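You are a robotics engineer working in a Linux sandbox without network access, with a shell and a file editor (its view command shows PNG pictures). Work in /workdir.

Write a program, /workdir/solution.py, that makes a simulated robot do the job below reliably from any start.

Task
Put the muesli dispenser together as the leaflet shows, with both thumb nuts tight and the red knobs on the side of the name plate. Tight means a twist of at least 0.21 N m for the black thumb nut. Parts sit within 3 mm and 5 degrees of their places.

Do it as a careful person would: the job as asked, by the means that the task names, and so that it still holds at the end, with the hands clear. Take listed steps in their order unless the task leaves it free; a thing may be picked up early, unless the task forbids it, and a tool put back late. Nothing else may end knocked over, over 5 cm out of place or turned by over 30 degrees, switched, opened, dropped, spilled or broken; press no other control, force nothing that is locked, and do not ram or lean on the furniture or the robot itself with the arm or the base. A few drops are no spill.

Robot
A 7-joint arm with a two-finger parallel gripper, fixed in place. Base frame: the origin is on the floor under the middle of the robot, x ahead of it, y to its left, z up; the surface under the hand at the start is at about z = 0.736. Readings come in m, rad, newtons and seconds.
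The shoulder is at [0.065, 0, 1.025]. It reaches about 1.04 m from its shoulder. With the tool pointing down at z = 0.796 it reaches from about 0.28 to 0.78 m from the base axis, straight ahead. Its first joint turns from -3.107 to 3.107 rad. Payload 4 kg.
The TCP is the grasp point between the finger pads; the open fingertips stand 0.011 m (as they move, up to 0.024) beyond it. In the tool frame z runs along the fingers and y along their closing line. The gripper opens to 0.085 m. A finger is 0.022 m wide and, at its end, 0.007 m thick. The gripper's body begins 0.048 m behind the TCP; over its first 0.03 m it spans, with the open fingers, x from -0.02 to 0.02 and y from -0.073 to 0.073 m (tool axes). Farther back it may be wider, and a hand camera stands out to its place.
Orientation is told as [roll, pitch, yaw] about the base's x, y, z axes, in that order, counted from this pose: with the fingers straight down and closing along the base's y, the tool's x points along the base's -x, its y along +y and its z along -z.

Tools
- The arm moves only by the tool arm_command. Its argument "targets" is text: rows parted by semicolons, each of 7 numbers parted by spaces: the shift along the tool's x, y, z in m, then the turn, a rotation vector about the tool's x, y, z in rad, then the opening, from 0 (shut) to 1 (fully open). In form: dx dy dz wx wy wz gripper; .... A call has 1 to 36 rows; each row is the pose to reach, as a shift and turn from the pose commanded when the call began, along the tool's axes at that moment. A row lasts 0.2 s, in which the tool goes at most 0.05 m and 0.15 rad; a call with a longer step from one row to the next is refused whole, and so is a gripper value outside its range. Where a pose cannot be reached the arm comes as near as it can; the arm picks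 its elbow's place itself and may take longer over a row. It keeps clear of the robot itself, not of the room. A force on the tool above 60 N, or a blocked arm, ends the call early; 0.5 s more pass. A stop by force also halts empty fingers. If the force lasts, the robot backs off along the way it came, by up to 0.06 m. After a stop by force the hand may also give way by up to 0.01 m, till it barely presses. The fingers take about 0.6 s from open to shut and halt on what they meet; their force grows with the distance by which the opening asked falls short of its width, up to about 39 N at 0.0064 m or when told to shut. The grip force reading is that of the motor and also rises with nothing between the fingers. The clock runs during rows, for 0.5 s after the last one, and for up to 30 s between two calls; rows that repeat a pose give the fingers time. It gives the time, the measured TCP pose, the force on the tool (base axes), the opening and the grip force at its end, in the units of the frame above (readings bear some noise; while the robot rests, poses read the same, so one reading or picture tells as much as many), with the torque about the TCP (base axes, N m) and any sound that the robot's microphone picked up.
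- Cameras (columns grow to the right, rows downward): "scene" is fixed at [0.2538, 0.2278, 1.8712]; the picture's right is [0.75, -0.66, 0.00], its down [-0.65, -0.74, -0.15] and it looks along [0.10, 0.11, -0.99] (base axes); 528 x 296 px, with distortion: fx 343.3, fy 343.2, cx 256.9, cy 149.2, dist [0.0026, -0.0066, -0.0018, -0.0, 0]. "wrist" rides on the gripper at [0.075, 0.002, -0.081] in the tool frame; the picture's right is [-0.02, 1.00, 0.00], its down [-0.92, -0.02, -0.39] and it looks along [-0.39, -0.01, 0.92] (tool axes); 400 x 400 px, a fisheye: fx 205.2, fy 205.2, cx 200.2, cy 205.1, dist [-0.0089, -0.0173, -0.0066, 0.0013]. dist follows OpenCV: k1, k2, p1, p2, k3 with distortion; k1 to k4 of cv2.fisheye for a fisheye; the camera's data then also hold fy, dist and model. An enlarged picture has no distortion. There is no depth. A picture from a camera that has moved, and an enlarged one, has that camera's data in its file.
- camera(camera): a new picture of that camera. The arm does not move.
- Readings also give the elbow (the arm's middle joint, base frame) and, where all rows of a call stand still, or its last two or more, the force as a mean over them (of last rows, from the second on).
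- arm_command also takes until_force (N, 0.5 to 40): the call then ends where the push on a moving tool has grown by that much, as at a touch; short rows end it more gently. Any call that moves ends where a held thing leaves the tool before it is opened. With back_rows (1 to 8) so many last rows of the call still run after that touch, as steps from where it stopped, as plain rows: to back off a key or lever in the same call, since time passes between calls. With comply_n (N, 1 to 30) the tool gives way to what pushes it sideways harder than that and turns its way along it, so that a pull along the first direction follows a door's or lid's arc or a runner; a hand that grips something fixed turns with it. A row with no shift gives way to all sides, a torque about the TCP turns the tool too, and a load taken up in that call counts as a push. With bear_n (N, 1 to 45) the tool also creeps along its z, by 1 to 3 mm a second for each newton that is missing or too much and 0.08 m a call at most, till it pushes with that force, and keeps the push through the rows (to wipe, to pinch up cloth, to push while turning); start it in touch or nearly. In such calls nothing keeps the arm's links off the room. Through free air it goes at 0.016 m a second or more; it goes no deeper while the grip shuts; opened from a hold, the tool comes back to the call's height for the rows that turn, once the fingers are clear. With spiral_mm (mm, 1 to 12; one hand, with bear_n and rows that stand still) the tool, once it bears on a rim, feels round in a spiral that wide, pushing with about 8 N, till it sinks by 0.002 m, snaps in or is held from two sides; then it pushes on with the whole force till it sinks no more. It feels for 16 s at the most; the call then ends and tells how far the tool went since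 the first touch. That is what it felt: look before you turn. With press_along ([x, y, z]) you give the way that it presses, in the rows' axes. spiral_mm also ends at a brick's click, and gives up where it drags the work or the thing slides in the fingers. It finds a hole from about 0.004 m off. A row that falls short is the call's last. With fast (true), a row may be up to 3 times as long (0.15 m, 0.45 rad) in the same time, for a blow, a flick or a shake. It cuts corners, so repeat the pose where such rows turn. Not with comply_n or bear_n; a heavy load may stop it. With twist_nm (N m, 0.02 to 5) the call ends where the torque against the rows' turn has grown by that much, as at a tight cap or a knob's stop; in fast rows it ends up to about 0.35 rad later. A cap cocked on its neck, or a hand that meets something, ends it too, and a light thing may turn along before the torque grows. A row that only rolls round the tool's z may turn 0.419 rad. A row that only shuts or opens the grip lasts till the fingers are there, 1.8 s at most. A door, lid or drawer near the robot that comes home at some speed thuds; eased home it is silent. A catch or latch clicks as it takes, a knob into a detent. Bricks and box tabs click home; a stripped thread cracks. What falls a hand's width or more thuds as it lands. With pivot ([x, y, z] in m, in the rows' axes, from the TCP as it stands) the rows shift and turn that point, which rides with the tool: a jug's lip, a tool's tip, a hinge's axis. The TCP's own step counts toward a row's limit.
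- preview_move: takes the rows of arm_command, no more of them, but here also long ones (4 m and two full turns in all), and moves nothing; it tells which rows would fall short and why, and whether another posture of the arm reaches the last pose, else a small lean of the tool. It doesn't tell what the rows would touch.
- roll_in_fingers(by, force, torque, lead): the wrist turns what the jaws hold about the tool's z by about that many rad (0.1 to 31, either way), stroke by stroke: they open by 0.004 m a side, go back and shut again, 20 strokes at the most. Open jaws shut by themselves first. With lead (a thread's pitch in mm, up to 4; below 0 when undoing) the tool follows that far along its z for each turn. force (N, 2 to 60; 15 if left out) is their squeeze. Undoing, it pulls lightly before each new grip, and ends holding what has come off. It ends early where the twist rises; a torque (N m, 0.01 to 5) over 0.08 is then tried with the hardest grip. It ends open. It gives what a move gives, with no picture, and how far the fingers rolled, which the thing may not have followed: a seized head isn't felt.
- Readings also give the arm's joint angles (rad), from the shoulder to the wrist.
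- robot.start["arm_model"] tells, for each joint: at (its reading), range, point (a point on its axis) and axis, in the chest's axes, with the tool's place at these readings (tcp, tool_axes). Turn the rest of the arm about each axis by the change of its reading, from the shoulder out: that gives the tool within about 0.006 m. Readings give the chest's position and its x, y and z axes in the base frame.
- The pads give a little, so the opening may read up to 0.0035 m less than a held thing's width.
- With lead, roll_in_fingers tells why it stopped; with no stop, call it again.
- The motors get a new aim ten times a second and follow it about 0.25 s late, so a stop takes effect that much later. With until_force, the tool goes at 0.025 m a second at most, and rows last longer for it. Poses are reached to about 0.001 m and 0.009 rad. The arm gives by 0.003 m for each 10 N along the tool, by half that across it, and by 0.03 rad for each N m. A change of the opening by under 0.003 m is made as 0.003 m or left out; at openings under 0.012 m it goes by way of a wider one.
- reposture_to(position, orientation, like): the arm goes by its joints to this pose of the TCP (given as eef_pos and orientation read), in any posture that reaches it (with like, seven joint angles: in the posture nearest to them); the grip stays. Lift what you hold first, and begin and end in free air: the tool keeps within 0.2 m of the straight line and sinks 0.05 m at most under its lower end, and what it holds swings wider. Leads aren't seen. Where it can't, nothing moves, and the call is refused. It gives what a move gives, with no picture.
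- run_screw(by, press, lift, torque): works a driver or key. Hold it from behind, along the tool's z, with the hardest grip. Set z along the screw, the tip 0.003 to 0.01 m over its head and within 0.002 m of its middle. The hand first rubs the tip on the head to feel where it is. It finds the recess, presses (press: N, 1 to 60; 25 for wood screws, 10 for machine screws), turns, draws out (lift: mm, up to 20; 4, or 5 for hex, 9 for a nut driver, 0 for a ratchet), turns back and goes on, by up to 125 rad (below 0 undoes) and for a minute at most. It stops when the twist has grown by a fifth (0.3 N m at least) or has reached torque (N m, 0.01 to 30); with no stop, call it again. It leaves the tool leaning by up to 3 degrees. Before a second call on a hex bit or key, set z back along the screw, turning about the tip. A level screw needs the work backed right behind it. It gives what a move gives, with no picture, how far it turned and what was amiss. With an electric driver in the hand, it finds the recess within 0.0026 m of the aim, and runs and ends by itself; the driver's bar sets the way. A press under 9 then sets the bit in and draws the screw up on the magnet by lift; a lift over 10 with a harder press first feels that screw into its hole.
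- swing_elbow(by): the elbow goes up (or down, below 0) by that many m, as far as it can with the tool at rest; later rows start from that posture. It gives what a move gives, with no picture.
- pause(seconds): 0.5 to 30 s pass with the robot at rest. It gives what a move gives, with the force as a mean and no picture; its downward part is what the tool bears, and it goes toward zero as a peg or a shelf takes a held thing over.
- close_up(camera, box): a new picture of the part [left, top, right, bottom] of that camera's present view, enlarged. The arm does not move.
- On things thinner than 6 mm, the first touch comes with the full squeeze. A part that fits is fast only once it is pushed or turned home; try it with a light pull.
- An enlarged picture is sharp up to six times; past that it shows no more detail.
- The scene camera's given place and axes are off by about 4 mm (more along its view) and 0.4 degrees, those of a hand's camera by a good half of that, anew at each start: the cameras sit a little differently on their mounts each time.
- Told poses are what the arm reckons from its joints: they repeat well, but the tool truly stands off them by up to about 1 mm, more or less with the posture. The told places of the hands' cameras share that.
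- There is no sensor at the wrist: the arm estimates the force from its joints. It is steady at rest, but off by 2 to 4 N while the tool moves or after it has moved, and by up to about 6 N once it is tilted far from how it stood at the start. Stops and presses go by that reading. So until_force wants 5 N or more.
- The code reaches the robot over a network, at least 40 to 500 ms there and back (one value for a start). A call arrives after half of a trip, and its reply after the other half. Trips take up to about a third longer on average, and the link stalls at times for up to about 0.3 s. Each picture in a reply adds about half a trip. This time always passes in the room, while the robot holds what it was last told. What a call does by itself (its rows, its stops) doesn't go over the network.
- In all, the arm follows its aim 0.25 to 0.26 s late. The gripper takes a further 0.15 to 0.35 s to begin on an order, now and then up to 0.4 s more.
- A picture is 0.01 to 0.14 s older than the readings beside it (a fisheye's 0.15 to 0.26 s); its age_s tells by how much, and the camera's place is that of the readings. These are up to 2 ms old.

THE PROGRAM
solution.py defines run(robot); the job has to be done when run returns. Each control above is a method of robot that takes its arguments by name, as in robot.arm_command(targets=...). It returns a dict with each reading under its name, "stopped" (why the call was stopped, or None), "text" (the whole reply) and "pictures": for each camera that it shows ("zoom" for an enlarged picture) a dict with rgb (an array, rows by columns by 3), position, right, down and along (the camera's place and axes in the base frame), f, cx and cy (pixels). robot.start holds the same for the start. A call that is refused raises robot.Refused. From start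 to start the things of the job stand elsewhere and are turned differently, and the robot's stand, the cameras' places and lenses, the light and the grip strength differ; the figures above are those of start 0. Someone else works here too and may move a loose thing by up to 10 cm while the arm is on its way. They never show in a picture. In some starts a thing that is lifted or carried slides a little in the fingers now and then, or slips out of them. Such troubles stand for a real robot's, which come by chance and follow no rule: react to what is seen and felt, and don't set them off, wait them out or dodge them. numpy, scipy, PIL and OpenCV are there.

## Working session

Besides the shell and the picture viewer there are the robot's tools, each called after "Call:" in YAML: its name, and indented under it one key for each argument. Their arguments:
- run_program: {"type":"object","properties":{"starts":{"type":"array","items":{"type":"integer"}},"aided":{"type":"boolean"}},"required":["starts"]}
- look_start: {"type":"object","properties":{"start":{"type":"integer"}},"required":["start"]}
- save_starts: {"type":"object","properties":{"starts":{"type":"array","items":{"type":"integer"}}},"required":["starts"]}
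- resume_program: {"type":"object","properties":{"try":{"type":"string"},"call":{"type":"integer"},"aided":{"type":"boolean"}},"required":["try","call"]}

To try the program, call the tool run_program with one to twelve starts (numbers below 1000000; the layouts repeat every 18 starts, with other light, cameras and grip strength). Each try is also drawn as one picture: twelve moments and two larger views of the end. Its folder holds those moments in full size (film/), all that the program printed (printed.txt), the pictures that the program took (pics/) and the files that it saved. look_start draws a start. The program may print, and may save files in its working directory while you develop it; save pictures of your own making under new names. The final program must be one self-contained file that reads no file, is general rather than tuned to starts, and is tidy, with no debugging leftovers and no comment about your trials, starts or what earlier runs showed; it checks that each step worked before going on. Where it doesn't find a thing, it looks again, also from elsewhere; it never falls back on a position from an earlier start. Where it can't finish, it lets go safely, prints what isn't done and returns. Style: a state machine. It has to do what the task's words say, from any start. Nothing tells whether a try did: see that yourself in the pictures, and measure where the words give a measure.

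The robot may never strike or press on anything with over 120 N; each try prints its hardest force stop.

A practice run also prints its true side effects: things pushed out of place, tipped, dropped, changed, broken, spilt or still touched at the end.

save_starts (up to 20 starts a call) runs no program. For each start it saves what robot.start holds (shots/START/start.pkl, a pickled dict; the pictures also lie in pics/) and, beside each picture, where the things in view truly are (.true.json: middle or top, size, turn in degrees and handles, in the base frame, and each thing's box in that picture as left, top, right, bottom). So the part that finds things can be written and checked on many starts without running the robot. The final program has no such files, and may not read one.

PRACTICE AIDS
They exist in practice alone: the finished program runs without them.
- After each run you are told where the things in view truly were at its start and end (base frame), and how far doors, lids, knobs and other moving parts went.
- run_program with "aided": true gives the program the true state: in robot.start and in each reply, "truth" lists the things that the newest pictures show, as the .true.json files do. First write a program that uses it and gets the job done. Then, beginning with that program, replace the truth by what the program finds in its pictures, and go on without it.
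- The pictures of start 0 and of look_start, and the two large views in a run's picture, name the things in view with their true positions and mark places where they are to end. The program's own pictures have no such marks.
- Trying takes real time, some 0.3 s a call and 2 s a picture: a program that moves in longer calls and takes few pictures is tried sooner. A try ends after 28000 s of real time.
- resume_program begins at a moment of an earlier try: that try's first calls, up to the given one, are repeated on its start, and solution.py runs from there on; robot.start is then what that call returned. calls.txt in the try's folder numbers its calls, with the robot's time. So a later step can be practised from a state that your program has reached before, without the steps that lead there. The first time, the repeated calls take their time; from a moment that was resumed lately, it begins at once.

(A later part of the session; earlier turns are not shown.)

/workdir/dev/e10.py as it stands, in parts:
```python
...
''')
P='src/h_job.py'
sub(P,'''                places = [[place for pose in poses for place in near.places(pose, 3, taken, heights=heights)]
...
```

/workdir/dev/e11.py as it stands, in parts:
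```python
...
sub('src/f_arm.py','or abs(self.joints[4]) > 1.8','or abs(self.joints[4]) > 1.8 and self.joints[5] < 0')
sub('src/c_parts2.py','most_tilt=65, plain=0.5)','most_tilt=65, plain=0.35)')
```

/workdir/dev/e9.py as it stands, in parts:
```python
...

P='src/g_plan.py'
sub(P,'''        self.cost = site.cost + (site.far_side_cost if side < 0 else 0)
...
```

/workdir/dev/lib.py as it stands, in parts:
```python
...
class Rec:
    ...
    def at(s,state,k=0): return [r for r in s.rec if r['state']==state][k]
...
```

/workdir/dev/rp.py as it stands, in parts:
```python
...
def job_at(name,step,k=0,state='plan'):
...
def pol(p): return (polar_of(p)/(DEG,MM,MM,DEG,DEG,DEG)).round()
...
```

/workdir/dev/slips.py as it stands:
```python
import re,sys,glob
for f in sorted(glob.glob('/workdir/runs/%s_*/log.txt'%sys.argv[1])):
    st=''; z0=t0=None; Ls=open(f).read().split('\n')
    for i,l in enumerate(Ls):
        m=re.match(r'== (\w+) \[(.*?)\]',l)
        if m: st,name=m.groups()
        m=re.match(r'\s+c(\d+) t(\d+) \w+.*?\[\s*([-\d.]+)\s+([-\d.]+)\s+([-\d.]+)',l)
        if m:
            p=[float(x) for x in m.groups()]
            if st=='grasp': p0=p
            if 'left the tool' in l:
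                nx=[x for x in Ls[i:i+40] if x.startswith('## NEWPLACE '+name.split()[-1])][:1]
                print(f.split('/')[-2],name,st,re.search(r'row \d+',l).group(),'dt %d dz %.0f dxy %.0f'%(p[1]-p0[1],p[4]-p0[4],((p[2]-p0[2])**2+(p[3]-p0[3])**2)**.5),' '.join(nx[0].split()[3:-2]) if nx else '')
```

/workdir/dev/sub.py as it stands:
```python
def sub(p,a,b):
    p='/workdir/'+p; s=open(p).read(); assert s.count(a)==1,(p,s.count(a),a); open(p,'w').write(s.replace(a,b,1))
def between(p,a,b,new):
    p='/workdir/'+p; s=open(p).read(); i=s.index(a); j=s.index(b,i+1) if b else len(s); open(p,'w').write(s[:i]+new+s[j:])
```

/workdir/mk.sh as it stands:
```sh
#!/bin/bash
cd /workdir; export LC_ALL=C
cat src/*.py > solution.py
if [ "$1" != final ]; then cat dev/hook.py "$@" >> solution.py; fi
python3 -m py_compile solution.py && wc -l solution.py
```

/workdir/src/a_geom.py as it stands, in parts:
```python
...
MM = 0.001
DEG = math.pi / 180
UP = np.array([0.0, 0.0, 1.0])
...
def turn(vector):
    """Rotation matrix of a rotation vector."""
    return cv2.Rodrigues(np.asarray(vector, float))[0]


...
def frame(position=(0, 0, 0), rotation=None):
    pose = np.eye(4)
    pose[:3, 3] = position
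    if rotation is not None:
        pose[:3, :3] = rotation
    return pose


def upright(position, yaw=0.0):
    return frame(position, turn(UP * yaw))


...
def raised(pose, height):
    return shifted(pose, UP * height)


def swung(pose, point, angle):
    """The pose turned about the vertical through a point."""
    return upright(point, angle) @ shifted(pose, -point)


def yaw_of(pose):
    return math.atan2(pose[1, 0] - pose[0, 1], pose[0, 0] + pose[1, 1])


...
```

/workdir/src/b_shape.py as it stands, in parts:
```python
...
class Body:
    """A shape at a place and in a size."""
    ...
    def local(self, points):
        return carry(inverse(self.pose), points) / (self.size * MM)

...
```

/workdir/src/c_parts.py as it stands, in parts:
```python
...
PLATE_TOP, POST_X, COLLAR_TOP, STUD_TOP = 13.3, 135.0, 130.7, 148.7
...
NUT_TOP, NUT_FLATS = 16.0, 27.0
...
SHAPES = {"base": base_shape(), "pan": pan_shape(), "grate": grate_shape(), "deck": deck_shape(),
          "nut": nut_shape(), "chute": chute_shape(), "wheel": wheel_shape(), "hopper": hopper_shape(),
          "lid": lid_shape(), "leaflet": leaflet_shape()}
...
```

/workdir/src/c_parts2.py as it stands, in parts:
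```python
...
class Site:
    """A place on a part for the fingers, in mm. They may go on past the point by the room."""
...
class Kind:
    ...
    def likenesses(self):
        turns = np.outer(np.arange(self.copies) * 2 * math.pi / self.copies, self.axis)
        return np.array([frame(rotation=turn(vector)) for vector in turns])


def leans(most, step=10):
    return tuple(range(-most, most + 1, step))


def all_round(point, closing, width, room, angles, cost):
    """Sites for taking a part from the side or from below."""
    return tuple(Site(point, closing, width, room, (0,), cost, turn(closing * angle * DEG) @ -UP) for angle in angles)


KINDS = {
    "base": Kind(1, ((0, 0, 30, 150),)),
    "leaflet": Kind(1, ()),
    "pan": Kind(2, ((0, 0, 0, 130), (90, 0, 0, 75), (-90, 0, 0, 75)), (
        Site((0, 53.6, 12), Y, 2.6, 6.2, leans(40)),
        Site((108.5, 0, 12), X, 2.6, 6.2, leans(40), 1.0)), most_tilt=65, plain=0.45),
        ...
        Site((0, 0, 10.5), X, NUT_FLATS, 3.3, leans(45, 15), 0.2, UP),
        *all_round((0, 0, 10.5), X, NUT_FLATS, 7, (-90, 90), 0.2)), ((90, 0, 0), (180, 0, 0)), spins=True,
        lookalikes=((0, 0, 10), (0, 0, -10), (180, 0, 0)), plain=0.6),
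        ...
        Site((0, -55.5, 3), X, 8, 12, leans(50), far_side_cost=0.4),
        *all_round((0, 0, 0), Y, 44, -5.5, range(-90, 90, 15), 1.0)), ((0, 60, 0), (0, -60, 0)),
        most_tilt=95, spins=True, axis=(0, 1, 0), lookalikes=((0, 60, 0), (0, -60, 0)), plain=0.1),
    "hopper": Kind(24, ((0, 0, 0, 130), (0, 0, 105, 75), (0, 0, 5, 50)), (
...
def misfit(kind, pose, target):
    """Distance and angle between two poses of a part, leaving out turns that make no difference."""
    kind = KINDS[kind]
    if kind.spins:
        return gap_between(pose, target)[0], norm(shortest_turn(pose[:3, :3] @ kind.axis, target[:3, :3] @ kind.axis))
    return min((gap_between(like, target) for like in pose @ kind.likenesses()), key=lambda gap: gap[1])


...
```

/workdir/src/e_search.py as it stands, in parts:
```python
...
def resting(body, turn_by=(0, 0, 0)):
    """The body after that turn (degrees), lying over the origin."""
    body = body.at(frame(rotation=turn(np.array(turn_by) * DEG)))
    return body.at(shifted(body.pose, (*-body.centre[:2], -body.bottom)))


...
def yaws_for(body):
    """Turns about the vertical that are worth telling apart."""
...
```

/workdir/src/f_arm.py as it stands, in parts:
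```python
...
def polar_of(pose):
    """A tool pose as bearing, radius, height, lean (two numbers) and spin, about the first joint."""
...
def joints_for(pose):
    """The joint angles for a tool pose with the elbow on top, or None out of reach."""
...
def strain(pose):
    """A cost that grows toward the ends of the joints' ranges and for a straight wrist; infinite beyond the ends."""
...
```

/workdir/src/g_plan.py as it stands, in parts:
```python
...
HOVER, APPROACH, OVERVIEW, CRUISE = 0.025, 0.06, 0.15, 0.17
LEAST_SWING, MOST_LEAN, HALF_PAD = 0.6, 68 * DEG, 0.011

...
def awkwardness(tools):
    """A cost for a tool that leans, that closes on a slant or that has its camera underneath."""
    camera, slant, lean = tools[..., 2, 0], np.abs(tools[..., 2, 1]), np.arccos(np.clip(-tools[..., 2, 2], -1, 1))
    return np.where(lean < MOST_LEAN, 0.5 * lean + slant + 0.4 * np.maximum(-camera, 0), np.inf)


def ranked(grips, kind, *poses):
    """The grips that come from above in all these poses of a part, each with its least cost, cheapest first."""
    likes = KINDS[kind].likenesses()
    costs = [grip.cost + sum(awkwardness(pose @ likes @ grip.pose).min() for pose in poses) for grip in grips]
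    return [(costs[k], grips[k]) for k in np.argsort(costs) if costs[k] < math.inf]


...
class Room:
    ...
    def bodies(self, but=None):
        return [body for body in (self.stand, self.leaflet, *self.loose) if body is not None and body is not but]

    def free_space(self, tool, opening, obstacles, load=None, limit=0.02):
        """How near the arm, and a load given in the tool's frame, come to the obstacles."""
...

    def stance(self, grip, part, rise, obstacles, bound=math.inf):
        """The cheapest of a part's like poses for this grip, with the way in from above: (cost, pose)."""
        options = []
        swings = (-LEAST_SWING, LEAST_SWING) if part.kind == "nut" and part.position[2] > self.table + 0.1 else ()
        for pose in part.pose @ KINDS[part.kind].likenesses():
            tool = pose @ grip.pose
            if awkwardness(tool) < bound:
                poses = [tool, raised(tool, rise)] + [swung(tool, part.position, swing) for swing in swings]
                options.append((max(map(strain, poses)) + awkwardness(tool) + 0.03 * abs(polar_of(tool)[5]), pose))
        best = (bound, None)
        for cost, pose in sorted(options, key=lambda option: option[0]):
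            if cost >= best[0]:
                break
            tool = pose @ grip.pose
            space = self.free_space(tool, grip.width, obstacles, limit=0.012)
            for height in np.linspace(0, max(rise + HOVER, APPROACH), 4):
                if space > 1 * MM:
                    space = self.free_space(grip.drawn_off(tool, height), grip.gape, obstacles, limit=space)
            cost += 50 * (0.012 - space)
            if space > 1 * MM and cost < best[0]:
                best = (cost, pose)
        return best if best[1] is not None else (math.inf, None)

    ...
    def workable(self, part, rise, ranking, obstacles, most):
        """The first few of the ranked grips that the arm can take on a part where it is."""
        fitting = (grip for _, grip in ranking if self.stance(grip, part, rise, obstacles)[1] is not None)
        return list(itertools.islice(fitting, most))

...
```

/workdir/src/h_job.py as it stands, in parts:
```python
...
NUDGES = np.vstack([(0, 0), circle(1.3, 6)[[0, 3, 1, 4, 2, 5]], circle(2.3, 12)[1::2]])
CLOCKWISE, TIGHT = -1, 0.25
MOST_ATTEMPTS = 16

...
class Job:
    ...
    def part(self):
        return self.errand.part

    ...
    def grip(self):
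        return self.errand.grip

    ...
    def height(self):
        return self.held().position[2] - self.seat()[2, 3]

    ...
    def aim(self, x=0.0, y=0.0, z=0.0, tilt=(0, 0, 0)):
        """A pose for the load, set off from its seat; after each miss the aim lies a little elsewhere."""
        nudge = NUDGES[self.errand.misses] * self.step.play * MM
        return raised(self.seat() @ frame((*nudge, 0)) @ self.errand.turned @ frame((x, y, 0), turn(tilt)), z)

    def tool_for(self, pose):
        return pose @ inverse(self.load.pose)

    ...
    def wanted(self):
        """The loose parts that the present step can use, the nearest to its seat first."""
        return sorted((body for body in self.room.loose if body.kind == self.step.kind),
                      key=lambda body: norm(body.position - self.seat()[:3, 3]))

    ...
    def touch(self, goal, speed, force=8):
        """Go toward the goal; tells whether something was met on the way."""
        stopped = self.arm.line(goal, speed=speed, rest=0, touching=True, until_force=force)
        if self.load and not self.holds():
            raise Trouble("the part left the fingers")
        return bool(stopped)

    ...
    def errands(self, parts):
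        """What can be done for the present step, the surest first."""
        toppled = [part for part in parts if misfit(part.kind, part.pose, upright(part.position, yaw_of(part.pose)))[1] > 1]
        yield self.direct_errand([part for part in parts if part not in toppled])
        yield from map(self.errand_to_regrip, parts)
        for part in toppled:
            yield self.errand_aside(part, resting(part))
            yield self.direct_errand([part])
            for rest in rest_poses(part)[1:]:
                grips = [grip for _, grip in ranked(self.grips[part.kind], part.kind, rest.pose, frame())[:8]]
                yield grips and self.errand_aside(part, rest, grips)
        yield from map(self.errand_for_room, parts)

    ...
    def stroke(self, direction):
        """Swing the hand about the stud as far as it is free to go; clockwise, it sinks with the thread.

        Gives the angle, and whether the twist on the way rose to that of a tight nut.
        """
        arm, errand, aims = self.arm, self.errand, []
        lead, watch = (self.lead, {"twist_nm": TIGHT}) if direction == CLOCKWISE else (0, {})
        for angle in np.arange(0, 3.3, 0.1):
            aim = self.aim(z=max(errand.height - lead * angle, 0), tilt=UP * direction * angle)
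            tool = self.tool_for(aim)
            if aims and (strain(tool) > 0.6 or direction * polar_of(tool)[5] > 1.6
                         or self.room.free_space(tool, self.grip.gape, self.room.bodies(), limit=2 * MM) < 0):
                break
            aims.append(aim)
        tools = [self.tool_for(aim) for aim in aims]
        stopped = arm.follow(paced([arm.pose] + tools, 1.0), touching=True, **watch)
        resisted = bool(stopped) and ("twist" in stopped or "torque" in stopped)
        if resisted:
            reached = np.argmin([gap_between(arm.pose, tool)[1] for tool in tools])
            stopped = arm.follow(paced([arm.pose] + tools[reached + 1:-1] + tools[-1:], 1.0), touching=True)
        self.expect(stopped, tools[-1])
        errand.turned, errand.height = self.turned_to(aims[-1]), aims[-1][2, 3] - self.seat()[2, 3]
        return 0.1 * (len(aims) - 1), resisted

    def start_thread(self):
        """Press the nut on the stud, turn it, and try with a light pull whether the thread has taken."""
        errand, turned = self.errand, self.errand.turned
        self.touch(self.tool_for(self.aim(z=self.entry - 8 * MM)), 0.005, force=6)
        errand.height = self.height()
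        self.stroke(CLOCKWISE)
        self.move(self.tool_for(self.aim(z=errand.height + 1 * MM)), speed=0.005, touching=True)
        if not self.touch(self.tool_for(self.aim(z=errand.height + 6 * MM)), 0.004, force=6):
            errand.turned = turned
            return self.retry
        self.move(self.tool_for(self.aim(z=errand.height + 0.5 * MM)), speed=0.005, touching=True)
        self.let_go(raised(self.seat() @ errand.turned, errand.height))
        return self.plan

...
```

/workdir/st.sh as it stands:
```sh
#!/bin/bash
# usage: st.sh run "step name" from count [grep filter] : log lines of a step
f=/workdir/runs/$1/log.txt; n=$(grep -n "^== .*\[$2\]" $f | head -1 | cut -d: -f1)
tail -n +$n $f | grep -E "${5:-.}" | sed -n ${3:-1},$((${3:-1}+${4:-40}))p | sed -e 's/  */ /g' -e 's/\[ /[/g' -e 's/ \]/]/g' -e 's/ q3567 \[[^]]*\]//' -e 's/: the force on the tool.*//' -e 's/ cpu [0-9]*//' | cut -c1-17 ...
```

```bash
cd /workdir && ./st.sh 018_start133 "right nut" 1 100 "^   c(37|38|39|40)" ; ./st.sh 018_start133 "left nut" 1 30 "^   c|==" | tail -18;  grep -c "== retry" runs/018*/log.txt
```

```text
 c371 t794 arm_ [500.4 -97.2 929.8] F [0. 1. -1.] Tz 0.10 w24.1 g22 
 c374 t798 arm_ [500.1 -97.2 902.] F [-1. 2. 1.] Tz 0.13 w24.1 g23 
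 c377 t802 arm_ 6 [499.4 -96.4 896.7] F [-1. 0. 0.] Tz 0.25 w24.1 g23 STOP in row 9
 c378 t803 arm_ 0.25 [499.4 -96.4 896.7] F [-3. 2. 0.] Tz 0.25 w24.1 g23 
 c379 t804 arm_ [499.4 -96.4 896.7] F [-3. 2. -2.] Tz 0.24 w24.1 g22 
 c380 t806 arm_ 6 [500.2 -97.6 902.3] F [-0. 0. -0.] Tz -0.03 w24.1 g22 
 c381 t808 arm_ [500.5 -98.5 906.7] F [-1. -0. 0.] Tz 0.23 w24.1 g22 
 c384 t810 arm_ [500. -95.2 902.] F [-2. 0. 1.] Tz 0.32 w24.1 g23 
 c387 t813 arm_ [500.2 -95.6 901.9] F [-2. 1. 1.] Tz 0.31 w24.1 g23 
 c390 t816 arm_ 6 [499.4 -95.9 896.7] F [-2. 1. 1.] Tz 0.31 w24.1 g23 STOP in row 8
 c391 t817 arm_ 0.25 [499.8 -96.1 896.8] F [-5. -0. 1.] Tz 0.21 w24.1 g23 
 c392 t819 arm_ [499.8 -96.1 896.8] F [-4. 0. -1.] Tz 0.21 w24.1 g23 
 c393 t821 arm_ 6 [501.6 -95.4 902.5] F [-1. -0. -0.] Tz 0.15 w24.1 g23 
 c394 t822 arm_ [502.4 -95.2 906.2] F [-2. 1. -1.] Tz 0.29 w24.1 g23 
 c397 t825 arm_ [498.9 -98.3 902.4] F [-3. 0. -0.] Tz 0.43 w24.1 g23 
 c400 t828 arm_ [500.6 -97.6 901.8] F [-1. 1. 0.] Tz 0.35 w24.1 g23 
 c403 t831 arm_ 6 [500.2 -97. 898.1] F [-1. -0. 2.] Tz 0.36 w24.1 g23 STOP in row 7
 c404 t832 arm_ 0.25 [500.2 -97.1 898.2] F [-1. 2. 2.] Tz 0.21 w24.1 g23 
 c405 t833 arm_ [500.1 -97.6 899.6] F [-1. 2. 2.] Tz 0.24 w24.1 g23 
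 c406 t835 arm_ 6 [499.5 -98.5 904.4] F [-2. 0. 0.] Tz 0.29 w24.1 g23 
 c407 t836 arm_ [498.6 -99.4 908.6] F [-2. 1. -1.] Tz 0.02 w24.1 g23 
== align [left nut] call 260
 c263 t486 arm_ [453.4 -357.7 900.2] F [-1. -0. 0.] Tz 0.08 w24.8 g23 
== start_thread [left nut] call 265
 c266 t490 arm_ 6 [453.5 -357.7 894.8] F [-3. -2. 1.] Tz 0.10 w24.5 g23 STOP in row 7
 c267 t493 arm_ 0.25 [453.3 -357.6 894.6] F [-0. -1. 2.] Tz 0.17 w24.1 g23 
 c268 t495 arm_ [453.3 -357.7 894.7] F [-0. -1. -1.] Tz 0.15 w24.1 g23 
 c269 t497 arm_ 6 [453.3 -357.7 894.7] F [-1. -0. -0.] Tz 0.13 w24.1 g23 STOP in row 7
 c270 t498 arm_ [453.2 -357.6 894.7] F [1. -3. 1.] Tz 0.11 w24.1 g23 
 c271 t500 arm_ [452.7 -356.8 895.8] F [-1. 0. 1.] Tz 0.18 w39.1 g0 
 c272 t502 arm_ [451.6 -356.4 946.3] F [-2. 0. 1.] Tz 0.06 w39.1 g0 
== plan [left nut] call 272
== approach [left nut] call 272
 c273 t509 arm_ [454. -357. 1044.7] F [-1. 1. 0.] Tz 0.16 w39.1 g0 
 c274 t510 arm_ [454. -357. 1044.7] F [-1. 1. 0.] Tz 0.15 w39.1 g0 
 c277 t513 arm_ [453.3 -357. 954.9] F [-1. -0. 1.] Tz 0.16 w39.1 g0 
== grasp [left nut] call 279
 c280 t518 arm_ 10 [453.7 -356.8 894.5] F [-2. 1. 3.] Tz 0.27 w39.1 g0 
 c281 t520 arm_ [453.4 -357.3 894.9] F [-2. -1. 3.] Tz 0.21 w24.8 g23 
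runs/018_start131/log.txt:0
runs/018_start133/log.txt:13
runs/018_start135/log.txt:0
runs/018_start136/log.txt:0
runs/018_start137/log.txt:0
runs/018_start138/log.txt:0
runs/018_start139/log.txt:0
runs/018_start140/log.txt:0
runs/018_start141/log.txt:2
runs/018_start142/log.txt:0
runs/018_start143/log.txt:1
```

```bash
cd /workdir/dev && cat > t.py <<'E'
from rp import *
j=job_at('018_start133','right nut',0,'start_thread'); R=j.R
tool=R.pics[376]['tool']; print(pol(tool), joints_for(tool))
seat=j.seat()[:3,3]; tool=raised(tool,-0.005)
for a in np.arange(-2,2.1,0.2):
    t=swung(tool,seat,a); print('%.1f'%a, pol(t)[3:], 'strain %.2f'%strain(t), 'free %.1f'%(1e3*j.room.free_space(t,0.039,j.room.bodies(),limit=0.01)), joints_for(t))
E
python3 t.py; cd ..; ./st.sh 018_start133 "right nut" 1 300 "grip |==|TROUBLE" | tail -32 | head -24; for s in 141 143; do grep -B8 -A1 "== retry" runs/018_start$s/log.txt | sed -e 's/  */ /g' | cut -c1-160; done
```

```text
[-12. 451. 902. -44.  -1. -88.] [ 0.235  0.698  0.     1.658  0.731  1.255 -2.388]
-2.0 [ 15.  41. 160.] strain inf free 10.0 [-0.37   1.09   0.     0.804 -0.183  1.994  2.895]
-1.8 [  7.  43. 171.] strain inf free 10.0 [-0.303  1.115  0.     0.746 -0.085  2.043  3.03 ]
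-1.6 [  -2.   44. -178.] strain inf free 10.0 [-0.236  1.122  0.     0.731  0.019  2.056 -3.11 ]
-1.4 [ -10.   43. -167.] strain inf free 10.0 [-0.168  1.108  0.     0.763  0.121  2.029 -2.969]
-1.2 [ -18.   40. -155.] strain 0.68 free 10.0 [-0.102  1.076  0.     0.835  0.217  1.968 -2.839]
-1.0 [ -25.   36. -144.] strain 0.39 free 10.0 [-0.037  1.03   0.     0.938  0.305  1.88  -2.726]
-0.8 [ -32.   30. -133.] strain 0.23 free 10.0 [ 0.026  0.974  0.     1.063  0.387  1.773 -2.629]
-0.6 [ -37.   23. -122.] strain 0.15 free 10.0 [ 0.086  0.912  0.     1.203  0.467  1.652 -2.548]
-0.4 [ -41.   16. -111.] strain 0.08 free 10.0 [ 0.142  0.845  0.     1.351  0.547  1.522 -2.483]
-0.2 [-43.   7. -99.] strain 0.03 free 10.0 [ 0.192  0.777  0.     1.505  0.635  1.386 -2.433]
-0.0 [-44.  -1. -88.] strain 0.00 free 10.0 [ 0.235  0.707  0.     1.661  0.734  1.246 -2.397]
0.2 [-43. -10. -76.] strain 0.00 free 10.0 [ 0.266  0.637  0.     1.818  0.852  1.106 -2.379]
0.4 [-40. -19. -65.] strain 0.00 free 10.0 [ 0.283  0.569  0.     1.972  1.001  0.966 -2.382]
0.6 [-35. -26. -53.] strain 0.01 free 10.0 [ 0.278  0.504  0.     2.121  1.194  0.832 -2.414]
0.8 [-29. -33. -41.] strain inf free 10.0 [ 0.244  0.445  0.     2.259  1.455  0.708 -2.485]
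1.0 [-22. -38. -30.] strain 0.93 free 10.0 [ 0.167  0.394  0.     2.381 -1.332 -0.605  0.531]
1.2 [-14. -42. -18.] strain 0.75 free 10.0 [ 0.038  0.356  0.     2.475 -0.867 -0.533  0.347]
1.4 [ -5. -44.  -6.] strain inf free 10.0 None
1.6 [  4. -44.   6.] strain inf free 10.0 None
1.8 [ 13. -42.  18.] strain inf free 10.0 None
2.0 [ 22. -38.  30.] strain 0.93 free 10.0 [-0.66   0.392  0.     2.385  1.314 -0.601 -0.514]
== bring [right hopper] call 793
== align [right hopper] call 794
== insert [right hopper] call 805
== release [right hopper] call 810
== check [right hopper] call 812
== accept [right hopper] call 815
== choose [left lid] call 815
== plan [left lid] call 815
== approach [left lid] call 815
 grip lid cost 0.00 w 22.0 polar [-53. 603. 774. 0. -0. 7.] 
== grasp [left lid] call 822
== lift [left lid] call 824
== bring [left lid] call 827
== align [left lid] call 828
== insert [left lid] call 833
== release [left lid] call 837
== check [left lid] call 839
== accept [left lid] call 841
== choose [right lid] call 841
== plan [right lid] call 841
== approach [right lid] call 841
 grip lid cost 0.00 w 22.0 polar [7. 498. 774. 0. -0. 7.] 
== grasp [right lid] call 848
== lift [right lid] call 850
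 fit_load47 nut 0.97/172 moved [-0.1 0. -0.2] [ 0.3 -0.1 -0. ] true [-0.9 0.1 -0.7] tilt 0/0.1 yaw -14.3 
 fit_stand48 base 0.91/489 moved [-0. -0.4 -0.1] [-0. -0. 0.] true [-1. -0.4 0. ] tilt 0/0.0 yaw -0.4 
 OFF [ 0.2 0.5 11.5] [0.1 0.1 0.1] 
== start_thread [left nut] call 193 cpu 39
 c194 t264 arm_ 6 [279.2 503.9 902.2] F [-0. 0. 1.] Tz 0.04 w24.9 g34 q3567 [ 0.1 -0.1 1.1 -0.2] STOP in row 9: the force on the tool changed by as much as was 
 c195 t268 arm_ 0.25 [278. 503.5 902.1] F [-1. 5. -2.] Tz 0.15 w23.9 g33 q3567 [ 0.4 -0.3 1.1 -1.3] 
 c196 t269 arm_ [278. 503.5 902. ] F [-1. 5. -3.] Tz 0.11 w23.9 g33 q3567 [ 0.4 -0.3 1.1 -1.3] 
 c197 t271 arm_ 6 [276.2 501.5 901.9] F [-2. 3. -8.] Tz 0.10 w23.9 g33 q3567 [ 0.4 -0.3 1.1 -1.3] 
== retry [left nut] call 197 cpu 39
 c198 t272 arm_ [275.1 500. 901.9] F [ 0. 4. -6.] Tz 0.08 w23.9 g33 q3567 [ 0.4 -0.3 1.1 -1.3] 
--
 fit_load55 nut 0.98/160 moved [-0.1 1. -0.6] [0. 0.4 0. ] true [-0.6 -0.3 -0.6] tilt 2/0.1 yaw 7.5 
 fit_stand56 base 0.66/473 moved [ 0.8 -0.5 -0.1] [ 0. -0. 0.1] true [ 1.7 -2.7 0.1] tilt 0/0.0 yaw -0.3 
 OFF [-0.4 -0.6 11.6] [-0.1 0.1 -0.2] 
== start_thread [left nut] call 210 cpu 40
 c211 t292 arm_ 6 [276.7 497.3 902.7] F [-1. -1. 1.] Tz 0.18 w23.9 g32 q3567 [ 0.1 -0. 1.1 -0.2] STOP in row 9: the force on the tool changed by as much as was 
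 c212 t295 arm_ 0.25 [276.2 497.2 902.9] F [-0. -1. 4.] Tz 0.10 w23.9 g33 q3567 [ 0.4 -0.3 1.1 -1.3] 
 c213 t296 arm_ [276.2 497.3 903.1] F [0. 0. 1.] Tz 0.11 w23.9 g33 q3567 [ 0.4 -0.3 1.1 -1.3] 
 c214 t298 arm_ 6 [276.1 497.4 908.1] F [-1. -1. 1.] Tz 0.06 w23.9 g33 q3567 [ 0.4 -0.3 1.1 -1.3] 
== retry [left nut] call 214 cpu 40
 c215 t299 arm_ [276. 497.2 911.6] F [-1. 1. 1.] Tz -0.05 w23.9 g33 q3567 [ 0.4 -0.3 1.2 -1.3] 
 fit_load50 nut 0.99/176 moved [-0.3 0.1 -0. ] [ 0.1 -0. -0. ] true [-1. 0.1 -0.5] tilt 0/0.1 yaw -14.5 
 fit_stand51 base 0.84/470 moved [0.1 0. 0.2] [0. 0. 0.] true [-0.2 -0. 0.4] tilt 0/0.0 yaw 0.4 
 OFF [ 0. 0.4 11.3] [0. 0.1 0.1] 
== start_thread [left nut] call 190 cpu 43
 c191 t349 arm_ 6 [470.5 189.2 914.8] F [-0. -0. -3.] Tz -0.18 w24.5 g26 q3567 [-0. 0. 1. -0.2] STOP in row 5: the force on the tool changed by as much as was a
 c192 t354 arm_ 0.25 [470.8 187.1 915.9] F [-2. -1. 0.] Tz -0.22 w24.5 g26 q3567 [ 0.3 -0.2 1. -1.4] 
 c193 t356 arm_ [470.8 186.1 916.8] F [-1. -1. 0.] Tz -0.24 w24.5 g25 q3567 [ 0.3 -0.2 1. -1.4] 
 c194 t358 arm_ 6 [470.9 186.2 921.7] F [ 0. -2. 0.] Tz -0.23 w24.5 g26 q3567 [ 0.3 -0.2 1. -1.4] 
== retry [left nut] call 194 cpu 43
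 c195 t360 arm_ [471.9 184.8 927.7] F [ 0. -1. 1.] Tz -0.23 w24.5 g25 q3567 [ 0.3 -0.2 1. -1.4] 
```

```bash
cd /workdir && ./st.sh 018_start141 "left nut" 28 26; grep -A4 "== start_thread" runs/01[68]*/log.txt | grep -E " c[0-9]+ t" | sed -e 's/  */ /g' -e 's/\[ /[/g' -e 's/ \]/]/g' | awk '{n++; z=""; match($0,/ [0-9.]+\] F \[[^]]*\]/); s=substr($0,RSTART,RLENGTH); printf "%s%s |", s, ($0~/STOP/?"S":" "); if(n%4==0) print " " substr($1,6,12)}' | grep -v start133
```

```text
 c194 t264 arm_ 6 [279.2 503.9 902.2] F [-0. 0. 1.] Tz 0.04 w24.9 g34 STOP in row 9
 c195 t268 arm_ 0.25 [278. 503.5 902.1] F [-1. 5. -2.] Tz 0.15 w23.9 g33 
 c196 t269 arm_ [278. 503.5 902.] F [-1. 5. -3.] Tz 0.11 w23.9 g33 
 c197 t271 arm_ 6 [276.2 501.5 901.9] F [-2. 3. -8.] Tz 0.10 w23.9 g33 
== retry [left nut] call 197
 c198 t272 arm_ [275.1 500. 901.9] F [0. 4. -6.] Tz 0.08 w23.9 g33 
== align [left nut] call 198
 fit_load49 nut 0.75/162 moved [-0.1 0.9 -0.1] [0.3 0.1 0.] true [-0.5 0.1 -0.7] tilt 0/0.3 yaw 9.0 
 fit_stand50 base 0.97/177 moved [-0.5 -2.5 -0.1] [0. -0. 0.9] true [-0.7 -0.9 0.1] tilt 0/0.0 yaw -0.5 
 OFF [-1.6 0.1 6.4] [-0.1 -0.3 -75.5] 
## NEWPLACE base [379. 428. 811.] yaw -35.0 tilt 2 call 201
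## NEWPLACE pan [378. 428. 764.] yaw -36.0 tilt 2 call 201
## NEWPLACE grate [379. 429. 774.] yaw 145.0 tilt 2 call 201
## NEWPLACE deck [381. 427. 868.] yaw 145.0 tilt 2 call 201
 c201 t281 arm_ [277.8 498.5 910.2] F [2. -1. -14.] Tz 0.02 w23.9 g33 
## NEWPLACE base [376. 429. 807.] yaw -35.0 tilt 0 call 202
## NEWPLACE pan [376. 429. 760.] yaw -35.0 tilt 0 call 202
## NEWPLACE grate [377. 430. 770.] yaw 145.0 tilt 0 call 202
## NEWPLACE deck [376. 429. 864.] yaw 145.0 tilt 0 call 202
 c202 t285 arm_ [275.3 499.1 912.4] F [1. -1. 0.] Tz 0.14 w23.9 g33 
 fit_load51 nut 0.99/162 moved [-0. 0.9 -0.6] [-0. 0.4 0.] true [-1.4 -0.3 -0.7] tilt 2/0.4 yaw 7.8 
 fit_stand52 base 0.61/522 moved [0.6 -0.4 -0.2] [0. -0. 0.2] true [1.6 -2.5 -0.] tilt 0/0.0 yaw -0.3 
 OFF [-2. 0.6 16.5] [-0.3 0.2 0.1] 
 c205 t286 arm_ [276.9 498.1 907.4] F [0. -0. 2.] Tz 0.11 w23.9 g33 
 fit_load53 nut 0.96/162 moved [-0.1 1.1 -0.5] [0.1 0.4 0.] true [-0.5 -0.2 -0.4] tilt 2/0.3 yaw 7.8 
 fit_stand54 base 0.67/509 moved [0.7 -0.4 -0.1] [0. 0. 0.2] true [1.7 -2.6 0.] tilt 0/0.0 yaw -0.3 
 OFF [-0. 1. 11.8] [0.2 -0.1 0.1] 
 910.6] F [-2. -2. -1.]S | 910.2] F [1. 3. -1.]  | 910.2] F [0. 2. -2.]  | 910.2] F [1. 0. -0.]S | 016_start108
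 912.3] F [-2. -1. 0.]S | 912.4] F [-0. 0. 1.]  | 912.4] F [-0. 0. -2.]  | 912.4] F [-2. 0. -2.]S | 016_start108
 919.1] F [0. -1. 2.]S | 918.7] F [1. 3. -0.]  | 918.8] F [1. 3. -3.]  | 918.8] F [0. 2. -1.]S | 016_start109
 922.3] F [1. 1. -1.]S | 922.2] F [0. -1. -3.]  | 922.2] F [1. 1. -4.]  | 922.2] F [-2. 2. -4.]S | 016_start109
 908.9] F [2. 1. 1.]S | 908.8] F [4. 0. 1.]  | 908.8] F [4. 0. -0.]  | 908.7] F [3. 0. 1.]S | 016_start110
 911.6] F [1. 3. 1.]S | 911.2] F [4. 3. -1.]  | 911.2] F [5. 2. -4.]  | 911.3] F [2. 3. -1.]S | 016_start110
 913.4] F [0. -0. -0.]S | 912.9] F [3. 3. -1.]  | 912.9] F [3. 4. -2.]  | 912.9] F [-0. 0. -1.]S | 016_start111
 915.3] F [0. 1. 1.]S | 915.4] F [0. 2. -0.]  | 915.4] F [1. 2. -2.]  | 915.4] F [-2. 0. 0.]S | 016_start111
 912.5] F [0. 2. 1.]S | 912.] F [-0. 4. 0.]  | 912.] F [1. 4. -2.]  | 912.1] F [-2. 2. -0.]S | 016_start112
 913.5] F [-0. 0. -1.]S | 913.6] F [2. -1. 0.]  | 913.6] F [2. -2. -1.]  | 913.3] F [1. 0. 1.]S | 016_start112
 911.6] F [-2. -4. -2.]S | 911.3] F [-4. -0. -1.]  | 911.3] F [-4. -0. -3.]  | 911.3] F [-3. -2. -3.]S | 016_start114
 914.3] F [0. -1. -2.]S | 913.9] F [0. -2. -0.]  | 913.9] F [1. -2. -3.]  | 913.9] F [0. -2. -2.]S | 016_start114
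 905.9] F [-0. -1. 2.]S | 905.5] F [2. 5. -3.]  | 905.5] F [3. 5. -4.]  | 905.5] F [-1. 0. -1.]S | 016_start116
 907.] F [0. 0. 2.]S | 906.8] F [2. 0. -0.]  | 906.8] F [2. 0. -2.]  | 906.8] F [-2. -1. -1.]S | 016_start116
 905.5] F [-2. -1. 1.]S | 905.3] F [2. -1. -0.]  | 905.2] F [3. -1. -3.]  | 905.2] F [-1. -2. 0.]S | 018_start131
 905.1] F [-1. -1. 3.]  | 905.1] F [2. -3. 1.]  | 905.1] F [1. -1. -2.]  | 905.1] F [-0. -1. -0.]S | 018_start131
 911.] F [-0. -1. -1.]S | 910.2] F [1. 3. 1.]  | 910.2] F [1. 3. -1.]  | 910.2] F [-0. 1. 0.]S | 018_start135
 910.1] F [0. -1. -1.]S | 909.7] F [1. 2. -3.]  | 909.7] F [2. 2. -6.]  | 909.7] F [-1. -1. -3.]S | 018_start135
 916.7] F [-1. -0. 0.]S | 916.4] F [0. 1. 0.]  | 916.4] F [1. 1. -1.]  | 916.4] F [-1. -0. 0.]S | 018_start136
 916.5] F [-0. -3. -0.]S | 916.] F [1. 1. -2.]  | 916.] F [-0. -1. -3.]  | 916.] F [-2. -1. -2.]S | 018_start136
 897.] F [-2. 2. 7.]  | 897.] F [2. 2. 1.]  | 897.] F [3. 2. -1.]  | 896.9] F [-2. -1. 0.]S | 018_start137
 898.4] F [-2. 1. 2.]S | 897.8] F [5. 1. -2.]  | 897.8] F [5. 1. -4.]  | 897.9] F [-2. -0. -1.]S | 018_start137
 907.] F [-2. 1. 2.]S | 906.4] F [1. 1. 0.]  | 906.4] F [1. 1. -1.]  | 906.4] F [-0. 0. -1.]S | 018_start138
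 910.1] F [0. 3. 3.]S | 909.7] F [-2. -5. 1.]  | 909.7] F [-1. -5. -1.]  | 909.7] F [-2. -3. -1.]S | 018_start138
 915.7] F [1. -0. 1.]S | 915.3] F [1. -1. 1.]  | 915.3] F [2. -1. -2.]  | 915.3] F [1. -0. -0.]S | 018_start139
 916.9] F [0. 0. 2.]S | 916.5] F [0. -5. 2.]  | 916.5] F [1. -6. -0.]  | 916.5] F [0. -1. 2.]S | 018_start139
 901.7] F [-0. 1. 1.]S | 901.4] F [-0. -0. 2.]  | 901.4] F [-0. -0. -0.]  | 901.4] F [-1. -1. 0.]S | 018_start140
 903.1] F [-1. 1. 4.]S | 902.7] F [1. -0. 1.]  | 902.7] F [1. -0. -1.]  | 902.7] F [-0. -1. -1.]S | 018_start140
 902.2] F [-0. 0. 1.]S | 902.1] F [-1. 5. -2.]  | 902.] F [-1. 5. -3.]  | 901.9] F [-2. 3. -8.]  | 018_start141
 902.7] F [-1. -1. 1.]S | 902.9] F [-0. -1. 4.]  | 903.1] F [0. 0. 1.]  | 908.1] F [-1. -1. 1.]  | 018_start141
 902.8] F [0. 0. -1.]S | 902.5] F [4. 0. 1.]  | 902.5] F [4. -0. -1.]  | 902.5] F [1. -1. 1.]S | 018_start141
 902.2] F [-1. 1. 2.]S | 901.8] F [-1. 2. 0.]  | 901.8] F [-1. 3. -2.]  | 901.8] F [-0. -0. 0.]S | 018_start141
 895.] F [-0. 0. 2.]S | 894.8] F [-4. 3. 0.]  | 894.8] F [-2. 2. -1.]  | 894.8] F [-0. 0. 1.]S | 018_start142
 894.6] F [0. 0. 2.]S | 894.3] F [3. 5. -0.]  | 894.3] F [3. 5. -2.]  | 894.] F [-0. 0. 1.]S | 018_start142
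 914.8] F [-0. -0. -3.]S | 915.9] F [-2. -1. 0.]  | 916.8] F [-1. -1. 0.]  | 921.7] F [0. -2. 0.]  | 018_start143
 914.7] F [1. 2. 0.]S | 914.5] F [-0. 6. -1.]  | 914.5] F [0. 7. -3.]  | 914.5] F [-1. 2. -1.]S | 018_start143
 915.7] F [-1. -0. 1.]S | 915.4] F [1. 0. 3.]  | 915.4] F [1. -0. 0.]  | 915.4] F [-0. -0. 2.]S | 018_start143
```

```bash
cd /workdir/dev && cat > cov.py <<'E'
from rp import *
j=job_at('018_start139','pan'); room=j.room; room.leaflet=None; size=room.stand.size
for kind in sys.argv[1:]:
    body=Body(kind,SHAPES[kind],frame(),size); turns=[(0,0,0),*KINDS[kind].rests]+([(0,90,0),(0,30,0),(90,0,0),(-90,0,0)] if kind=='wheel' else [])
    for tb in turns:
        rest=resting(body,tb); out=[]
        for r in (0.3,0.45,0.65,0.74,0.8,0.86):
            s=''
            for yaw in ([0] if len(yaws_for(rest))==1 else np.arange(0,360,30)):
                p=body.at(upright((0.06+r,0,room.table),yaw*DEG)@rest.pose)
                s+='#' if room.workable(p,APPROACH,ranked(j.grips[kind],kind,p.pose),[],1) else '.'
            out.append(s.ljust(12))
        print(kind.ljust(7),str(tb).ljust(14),' '.join(out),flush=True)
E
python3 cov.py pan grate deck wheel > ../tmp/a.txt & python3 cov.py nut chute hopper lid; wait; cat ../tmp/a.txt; python3 slips.py '0*' | cut -c1-200
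```

```text
nut     (0, 0, 0)      #            #            #            #            #            #           
nut     (90, 0, 0)     ############ ############ ############ .#####.##### .#####.##### ..###...###.
nut     (180, 0, 0)    #            #            #            #            #            #           
chute   (0, 0, 0)      ############ ############ ############ ############ ############ ############
chute   (90, 0, 0)     ############ ############ ############ .#####.##### .#####.##### ..###...###.
chute   (0, 90, 0)     ############ ############ ############ ###.#####.## ###.#####.## ##...###...#
chute   (180, 0, 0)    ############ ############ ############ ############ ############ ############
hopper  (0, 0, 0)      #            #            #            #            #            #           
hopper  (90, 0, 0)     ############ ############ ############ ############ ############ ############
hopper  (62.4, 0, 0)   ############ ############ ############ ############ ############ ############
hopper  (180, 0, 0)    #            #            #            #            #            #           
lid     (0, 0, 0)      #            #            #            #            #            #           
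lid     (149, 0, 0)    ............ ............ ............ ............ ............ ............
lid     (180, 0, 0)    .            .            .            .            .            .           
pan     (0, 0, 0)      ############ ############ ############ ############ ############ ############
grate   (0, 0, 0)      ############ ############ ############ ############ ############ .#####.#####
deck    (0, 0, 0)      ############ ############ ############ ############ ############ #.....#.....
wheel   (0, 0, 0)      ############ ############ ############ ###.######## ###.######## ##...#######
wheel   (0, 60, 0)     ############ ############ ############ ###.#####.## ###.#####.## ##...###...#
wheel   (0, -60, 0)    ############ ############ ############ ###.#####.## ###.#####.## ##...###...#
wheel   (0, 90, 0)     ############ ############ ############ ###.#####.## ###.#####.## ##...###...#
wheel   (0, 30, 0)     ############ ############ ############ ###.######## ###.######## ##...#######
wheel   (90, 0, 0)     ............ ............ ............ ............ ............ ............
wheel   (-90, 0, 0)    ############ ############ ############ .#####.##### .#####.##### ..###...###.
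010_start2 grate set_down row 5 dt 4 dz 32 dxy 1 
014_start18 pan lift row 6 dt 1 dz 60 dxy 1 [ 89. 459. 745.] yaw -48.0 tilt 0
014_start18 deck bring row 12 dt 6 dz 177 dxy 168 [427. 359. 819.] yaw 171.0 tilt 38
014_start23 pan bring row 19 dt 8 dz 170 dxy 175 [380. 297. 764.] yaw 49.0 tilt 19
015_start108 right nut start_thread row 5 dt 20 dz 149 dxy 566 [700. 383. 749.] yaw -163.0 tilt 90
015_start111 pan align row 6 dt 14 dz 34 dxy 377 [637. 243. 771.] yaw -85.0 tilt 0
015_start115 grate set_down row 12 dt 46 dz 34 dxy 3 [ 276. -463. 748.] yaw -89.0 tilt 0
016_start108 right lid lift row 6 dt 2 dz 59 dxy 1 [715. 183. 754.] yaw 27.0 tilt 0
016_start108 right lid lift row 7 dt 2 dz 61 dxy 0 [715. 183. 754.] yaw 27.0 tilt 0
016_start108 right lid bring row 19 dt 9 dz 371 dxy 149 [617. 258. 754.] yaw 35.0 tilt 0
016_start111 pan bring row 23 dt 8 dz 137 dxy 376 [656. 239. 777.] yaw -87.0 tilt 0
016_start111 pan lift row 14 dt 3 dz 60 dxy 1 [656. 239. 777.] yaw -87.0 tilt 0
016_start111 right nut lift row 7 dt 2 dz 60 dxy 1 [419. 608. 756.] yaw -108.0 tilt 0
016_start114 right wheel lift row 6 dt 2 dz 54 dxy 0 [502. 196. 985.] yaw -62.0 tilt 0
017_start115 grate bring row 5 dt 4 dz 158 dxy 0 [ 236. -488. 748.] yaw -87.0 tilt 0
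017_start115 right chute bring row 9 dt 4 dz 170 dxy 21 [704. -54. 777.] yaw -16.0 tilt 36
017_start122 grate lift row 6 dt 1 dz 56 dxy 1 [509. 256. 937.] yaw 103.0 tilt 17
017_start122 left nut set_down row 5 dt 5 dz 29 dxy 1 [503. 31. 748.] yaw -123.0 tilt 90
018_start131 right wheel lift row 7 dt 2 dz 61 dxy 0 [410. 407. 756.] yaw 148.0 tilt 0
018_start131 right wheel bring row 31 dt 10 dz 191 dxy 240 
018_start131 right hopper bring row 20 dt 8 dz 370 dxy 226 [522. 372. 786.] yaw -161.0 tilt 90
018_start135 right wheel lift row 6 dt 2 dz 55 dxy 1 [ 676. -322. 759.] yaw 176.0 tilt 0
018_start136 right lid bring row 12 dt 7 dz 352 dxy 111 [548. 361. 766.] yaw -127.0 tilt 0
018_start137 left wheel set_down row 16 dt 7 dz 179 dxy 80 [ 567. -247. 750.] yaw 160.0 tilt 120
018_start137 right hopper lift row 6 dt 2 dz 58 dxy 0 [ 975. -236. 780.] yaw -1.0 tilt 90
018_start138 left wheel bring row 6 dt 5 dz 162 dxy 1 [672. 79. 755.] yaw -57.0 tilt 180
018_start138 left wheel bring row 7 dt 4 dz 169 dxy 3 [353. 720. 757.] yaw 58.0 tilt 90
```

```bash
cd /workdir/dev && cat > e12.py <<'E'
from sub import *
sub('src/g_plan.py','LEAST_SWING, MOST_LEAN, HALF_PAD = 0.6, 68 * DEG, 0.011','MOST_LEAN, HALF_PAD = 68 * DEG, 0.011\nCLOCKWISE, LEAST_SWING = -1, 1.2')
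sub('src/h_job.py','CLOCKWISE, TIGHT = -1, 0.25\nMOST_ATTEMPTS = 16','TIGHT, MOST_ATTEMPTS = 0.25, 16')
between('src/g_plan.py','    def stance(','        best = (bound, None)','''    def lets_swing(self, tool, direction, opening, obstacles):
        """Whether a hand that swings about a stud may go on into this pose."""
        return (strain(tool) < 0.6 and direction * polar_of(tool)[5] < 1.6
                and self.free_space(tool, opening, obstacles, limit=2 * MM) >= 0)

    def stance(self, grip, part, rise, obstacles, bound=math.inf):
        """The cheapest of a part's like poses for this grip, with the way in from above: (cost, pose)."""
        options = []
        threads = part.kind == "nut" and abs(np.abs(self.stand.local(part.position)) - (POST_X, 0, STUD_TOP)).max() < 10
        swings = CLOCKWISE * np.linspace(LEAST_SWING, 0, 4) if threads else ()
        for pose in part.pose @ KINDS[part.kind].likenesses():
            tool = pose @ grip.pose
            if awkwardness(tool) < bound:
                cost = max(strain(tool), strain(raised(tool, rise))) + awkwardness(tool) + 0.03 * abs(polar_of(tool)[5])
                options.append((cost, pose))
''')
sub('src/g_plan.py','''            if space > 1 * MM and cost < best[0]:
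''','''            if space > 1 * MM and cost < best[0] and all(
                    self.lets_swing(swung(tool, part.position, swing), CLOCKWISE, grip.gape, obstacles) for swing in swings):
''')
sub('src/h_job.py','''            tool = self.tool_for(aim)
            if aims and (strain(tool) > 0.6 or direction * polar_of(tool)[5] > 1.6
                         or self.room.free_space(tool, self.grip.gape, self.room.bodies(), limit=2 * MM) < 0):
''','''            if aims and not self.room.lets_swing(self.tool_for(aim), direction, self.grip.gape, self.room.bodies()):
''')
sub('src/h_job.py','''        if not self.touch(self.tool_for(self.aim(z=errand.height + 6 * MM)), 0.004, force=6):
''','''        self.touch(self.tool_for(self.aim(z=errand.height + 6 * MM)), 0.004, force=6)
        if self.height() > errand.height + 3.5 * MM:
''')
sub('src/c_parts2.py','''        *all_round((0, 0, 0), Y, 44, -5.5, range(-90, 90, 15), 1.0)), ((0, 60, 0), (0, -60, 0)),
        most_tilt=95, spins=True, axis=(0, 1, 0), lookalikes=((0, 60, 0), (0, -60, 0)), plain=0.1),''','''        *all_round((0, 0, 0), Y, 44, -5.5, range(-90, 90, 15), 1.0),
        *(Site((0, 0, 0), roll @ X, (41, 37)[k % 2], (8, 14)[k % 2], leans(45, 15), 1.5, roll @ -UP)
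          for k, roll in enumerate(turn(Y * angle * DEG) for angle in range(0, 180, 30)))), ROLLED,
        most_tilt=95, spins=True, axis=(0, 1, 0), lookalikes=ROLLED, plain=0.1),''')
sub('src/c_parts2.py','''KINDS = {''','''ROLLED = tuple((0, angle, 0) for angle in (60, -60, 90, 30, -30))
KINDS = {''')
sub('src/c_parts2.py','''        *all_round((0, 0, 10.5), X, NUT_FLATS, 7, (-90, 90), 0.2)), (''','''        Site((0, 0, NUT_TOP / 2), UP, NUT_TOP, 8, leans(45, 15), 1.0, Y),
        *all_round((0, 0, 10.5), X, NUT_FLATS, 7, (-90, 90), 0.2)), (''')
E
python3 e12.py; grep -n "def local" -A4 ../src/b_shape.py; python3 cov.py wheel > ../tmp/a.txt & python3 cov.py nut; python3 rp.py 018_start133 "right nut" 1 | tail -1;  wait; cat ../tmp/a.txt; python3 rp.py 018_start138 "right wheel" 0 | tail -1; cat drop.py
```

```text
113:    def local(self, points):
114-        return carry(inverse(self.pose), points) / (self.size * MM)
115-
116-    def seat(self, local, yaw=0.0):
117-        """The pose at a point of the body, turned about the body's z."""
nut     (0, 0, 0)      #            #            #            #            #            #           
nut     (90, 0, 0)     ############ ############ ############ ############ ############ ############
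nut     (180, 0, 0)    #            #            #            #            #            #           
(array([-41., 803., 760.,  28., -35.,  38.]), False) 1.0349605083465576
wheel   (0, 0, 0)      ############ ############ ############ ############ ############ ############
wheel   (0, 60, 0)     ############ ############ ############ ############ ############ ############
wheel   (0, -60, 0)    ############ ############ ############ ############ ############ ############
wheel   (0, 90, 0)     ############ ############ ############ ############ ############ ############
wheel   (0, 30, 0)     ############ ############ ############ ############ ############ ############
wheel   (0, -30, 0)    ############ ############ ############ ############ ############ ############
wheel   (0, 90, 0)     ############ ############ ############ ############ ############ ############
wheel   (0, 30, 0)     ############ ############ ############ ############ ############ ############
wheel   (90, 0, 0)     ############ ############ ############ ############ ############ ############
wheel   (-90, 0, 0)    ############ ############ ############ ############ ############ ############
None 2.6550097465515137

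# development only: lets parts fall on purpose to exercise the recovery, and skips steps that fail
MOST_CALLS, MOST_TROUBLES, THREAD_TURN, MOST_ATTEMPTS = 1400, 99, 1.0, 9
DROP = dict(pan=0.4, grate=0.4, deck=0.4, nut=0.5, chute=0.6, wheel=0.6, hopper=0.8, lid=0.7)
_D = dict(done=set(), rng=None)
_travel = Job.travel
def _tr(s, goal):
    if _S['state'] == 'bring' and s.step.name not in _D['done']:
        _D['done'].add(s.step.name); rng = _D['rng'] = _D['rng'] or np.random.default_rng(int(s.room.table * 1e7))
        if rng.random() < DROP.get(s.step.kind, 0):
            share = 0 if rng.random() < 0.4 else rng.uniform(0.2, 1)
            rows = [p for leg in s.room.route(s.arm.pose, goal, s.arm.opening, s.load) if max(gap_between(leg[0], leg[-1])) > 1e-4 for p in paced(leg, 0.7)]
            s.arm.follow(rows[:int(share * len(rows))]); h = s.held()
            L('## DROP', s.step.name, 'share %.2f height %.0f at' % (share, (h.bottom - s.room.table) * 1e3), h.centre * 1e3)
            s.arm.grip(s.grip.width + 0.012); s.arm.grip(0); raise Trouble('test drop')
    _travel(s, goal)
Job.travel = _tr
_seen_home = Job.seen_home
Job.seen_home = lambda s: s.step.kind == 'nut' or _seen_home(s)
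_finish = Job.finish
def finish(s):
    if not s.steps or s.step.kind == 'deck' or not s.grips: return _finish(s)
    L('## SKIP', s.step.name); s.empty_hand(); gone = [s.step.name]
    for st in s.steps:
        if st.support in gone: gone.append(st.name)
    s.steps = [st for st in s.steps if st.name not in gone]
    for b in sorted(s.room.loose, key=lambda b: s.room.rests(b) and lean_of(b.pose) < 0.1):
        if sum(o.kind == b.kind for o in s.room.loose) > sum(st.kind == b.kind for st in s.steps):
            s.room.loose.remove(b); _D.setdefault('left', []).append(b)
    s.attempts, s.focus = 0, None
    return s.choose
Job.finish = finish
_bodies = Room.bodies
Room.bodies = lambda s, but=None: _bodies(s, but) + _D.get('left', [])
```

```bash
cd /workdir/dev && cat > e13.py <<'E'
from sub import *
sub('src/h_job.py','''if misfit(part.kind, part.pose, upright(part.position, yaw_of(part.pose)))[1] > 1]''','''if min(map(lean_of, part.pose @ KINDS[part.kind].likenesses())) > 1]''')
E
python3 e13.py;  python3 rp.py 018_start138 "right wheel" 0 | tail -1; cat > t.py <<'E'
from rp import *
j=job_at('018_start133','right nut',1); e=next(filter(None,j.errands(j.wanted())),None); print(pol(j.seat()@e.turned@e.grip.pose))
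E
python3 t.py; cd ..; ./mk.sh dev/drop.py
```

```text
(array([ 68., 762., 772.,  -3., -15., -11.]), (array([0.308, 0.594, 0.755]), array([ 67., 639., 772.,  -2., -15.,  -7.]))) 4.9884397983551025
[-16. 460. 890.  37.  26. 126.]
2397 solution.py
```

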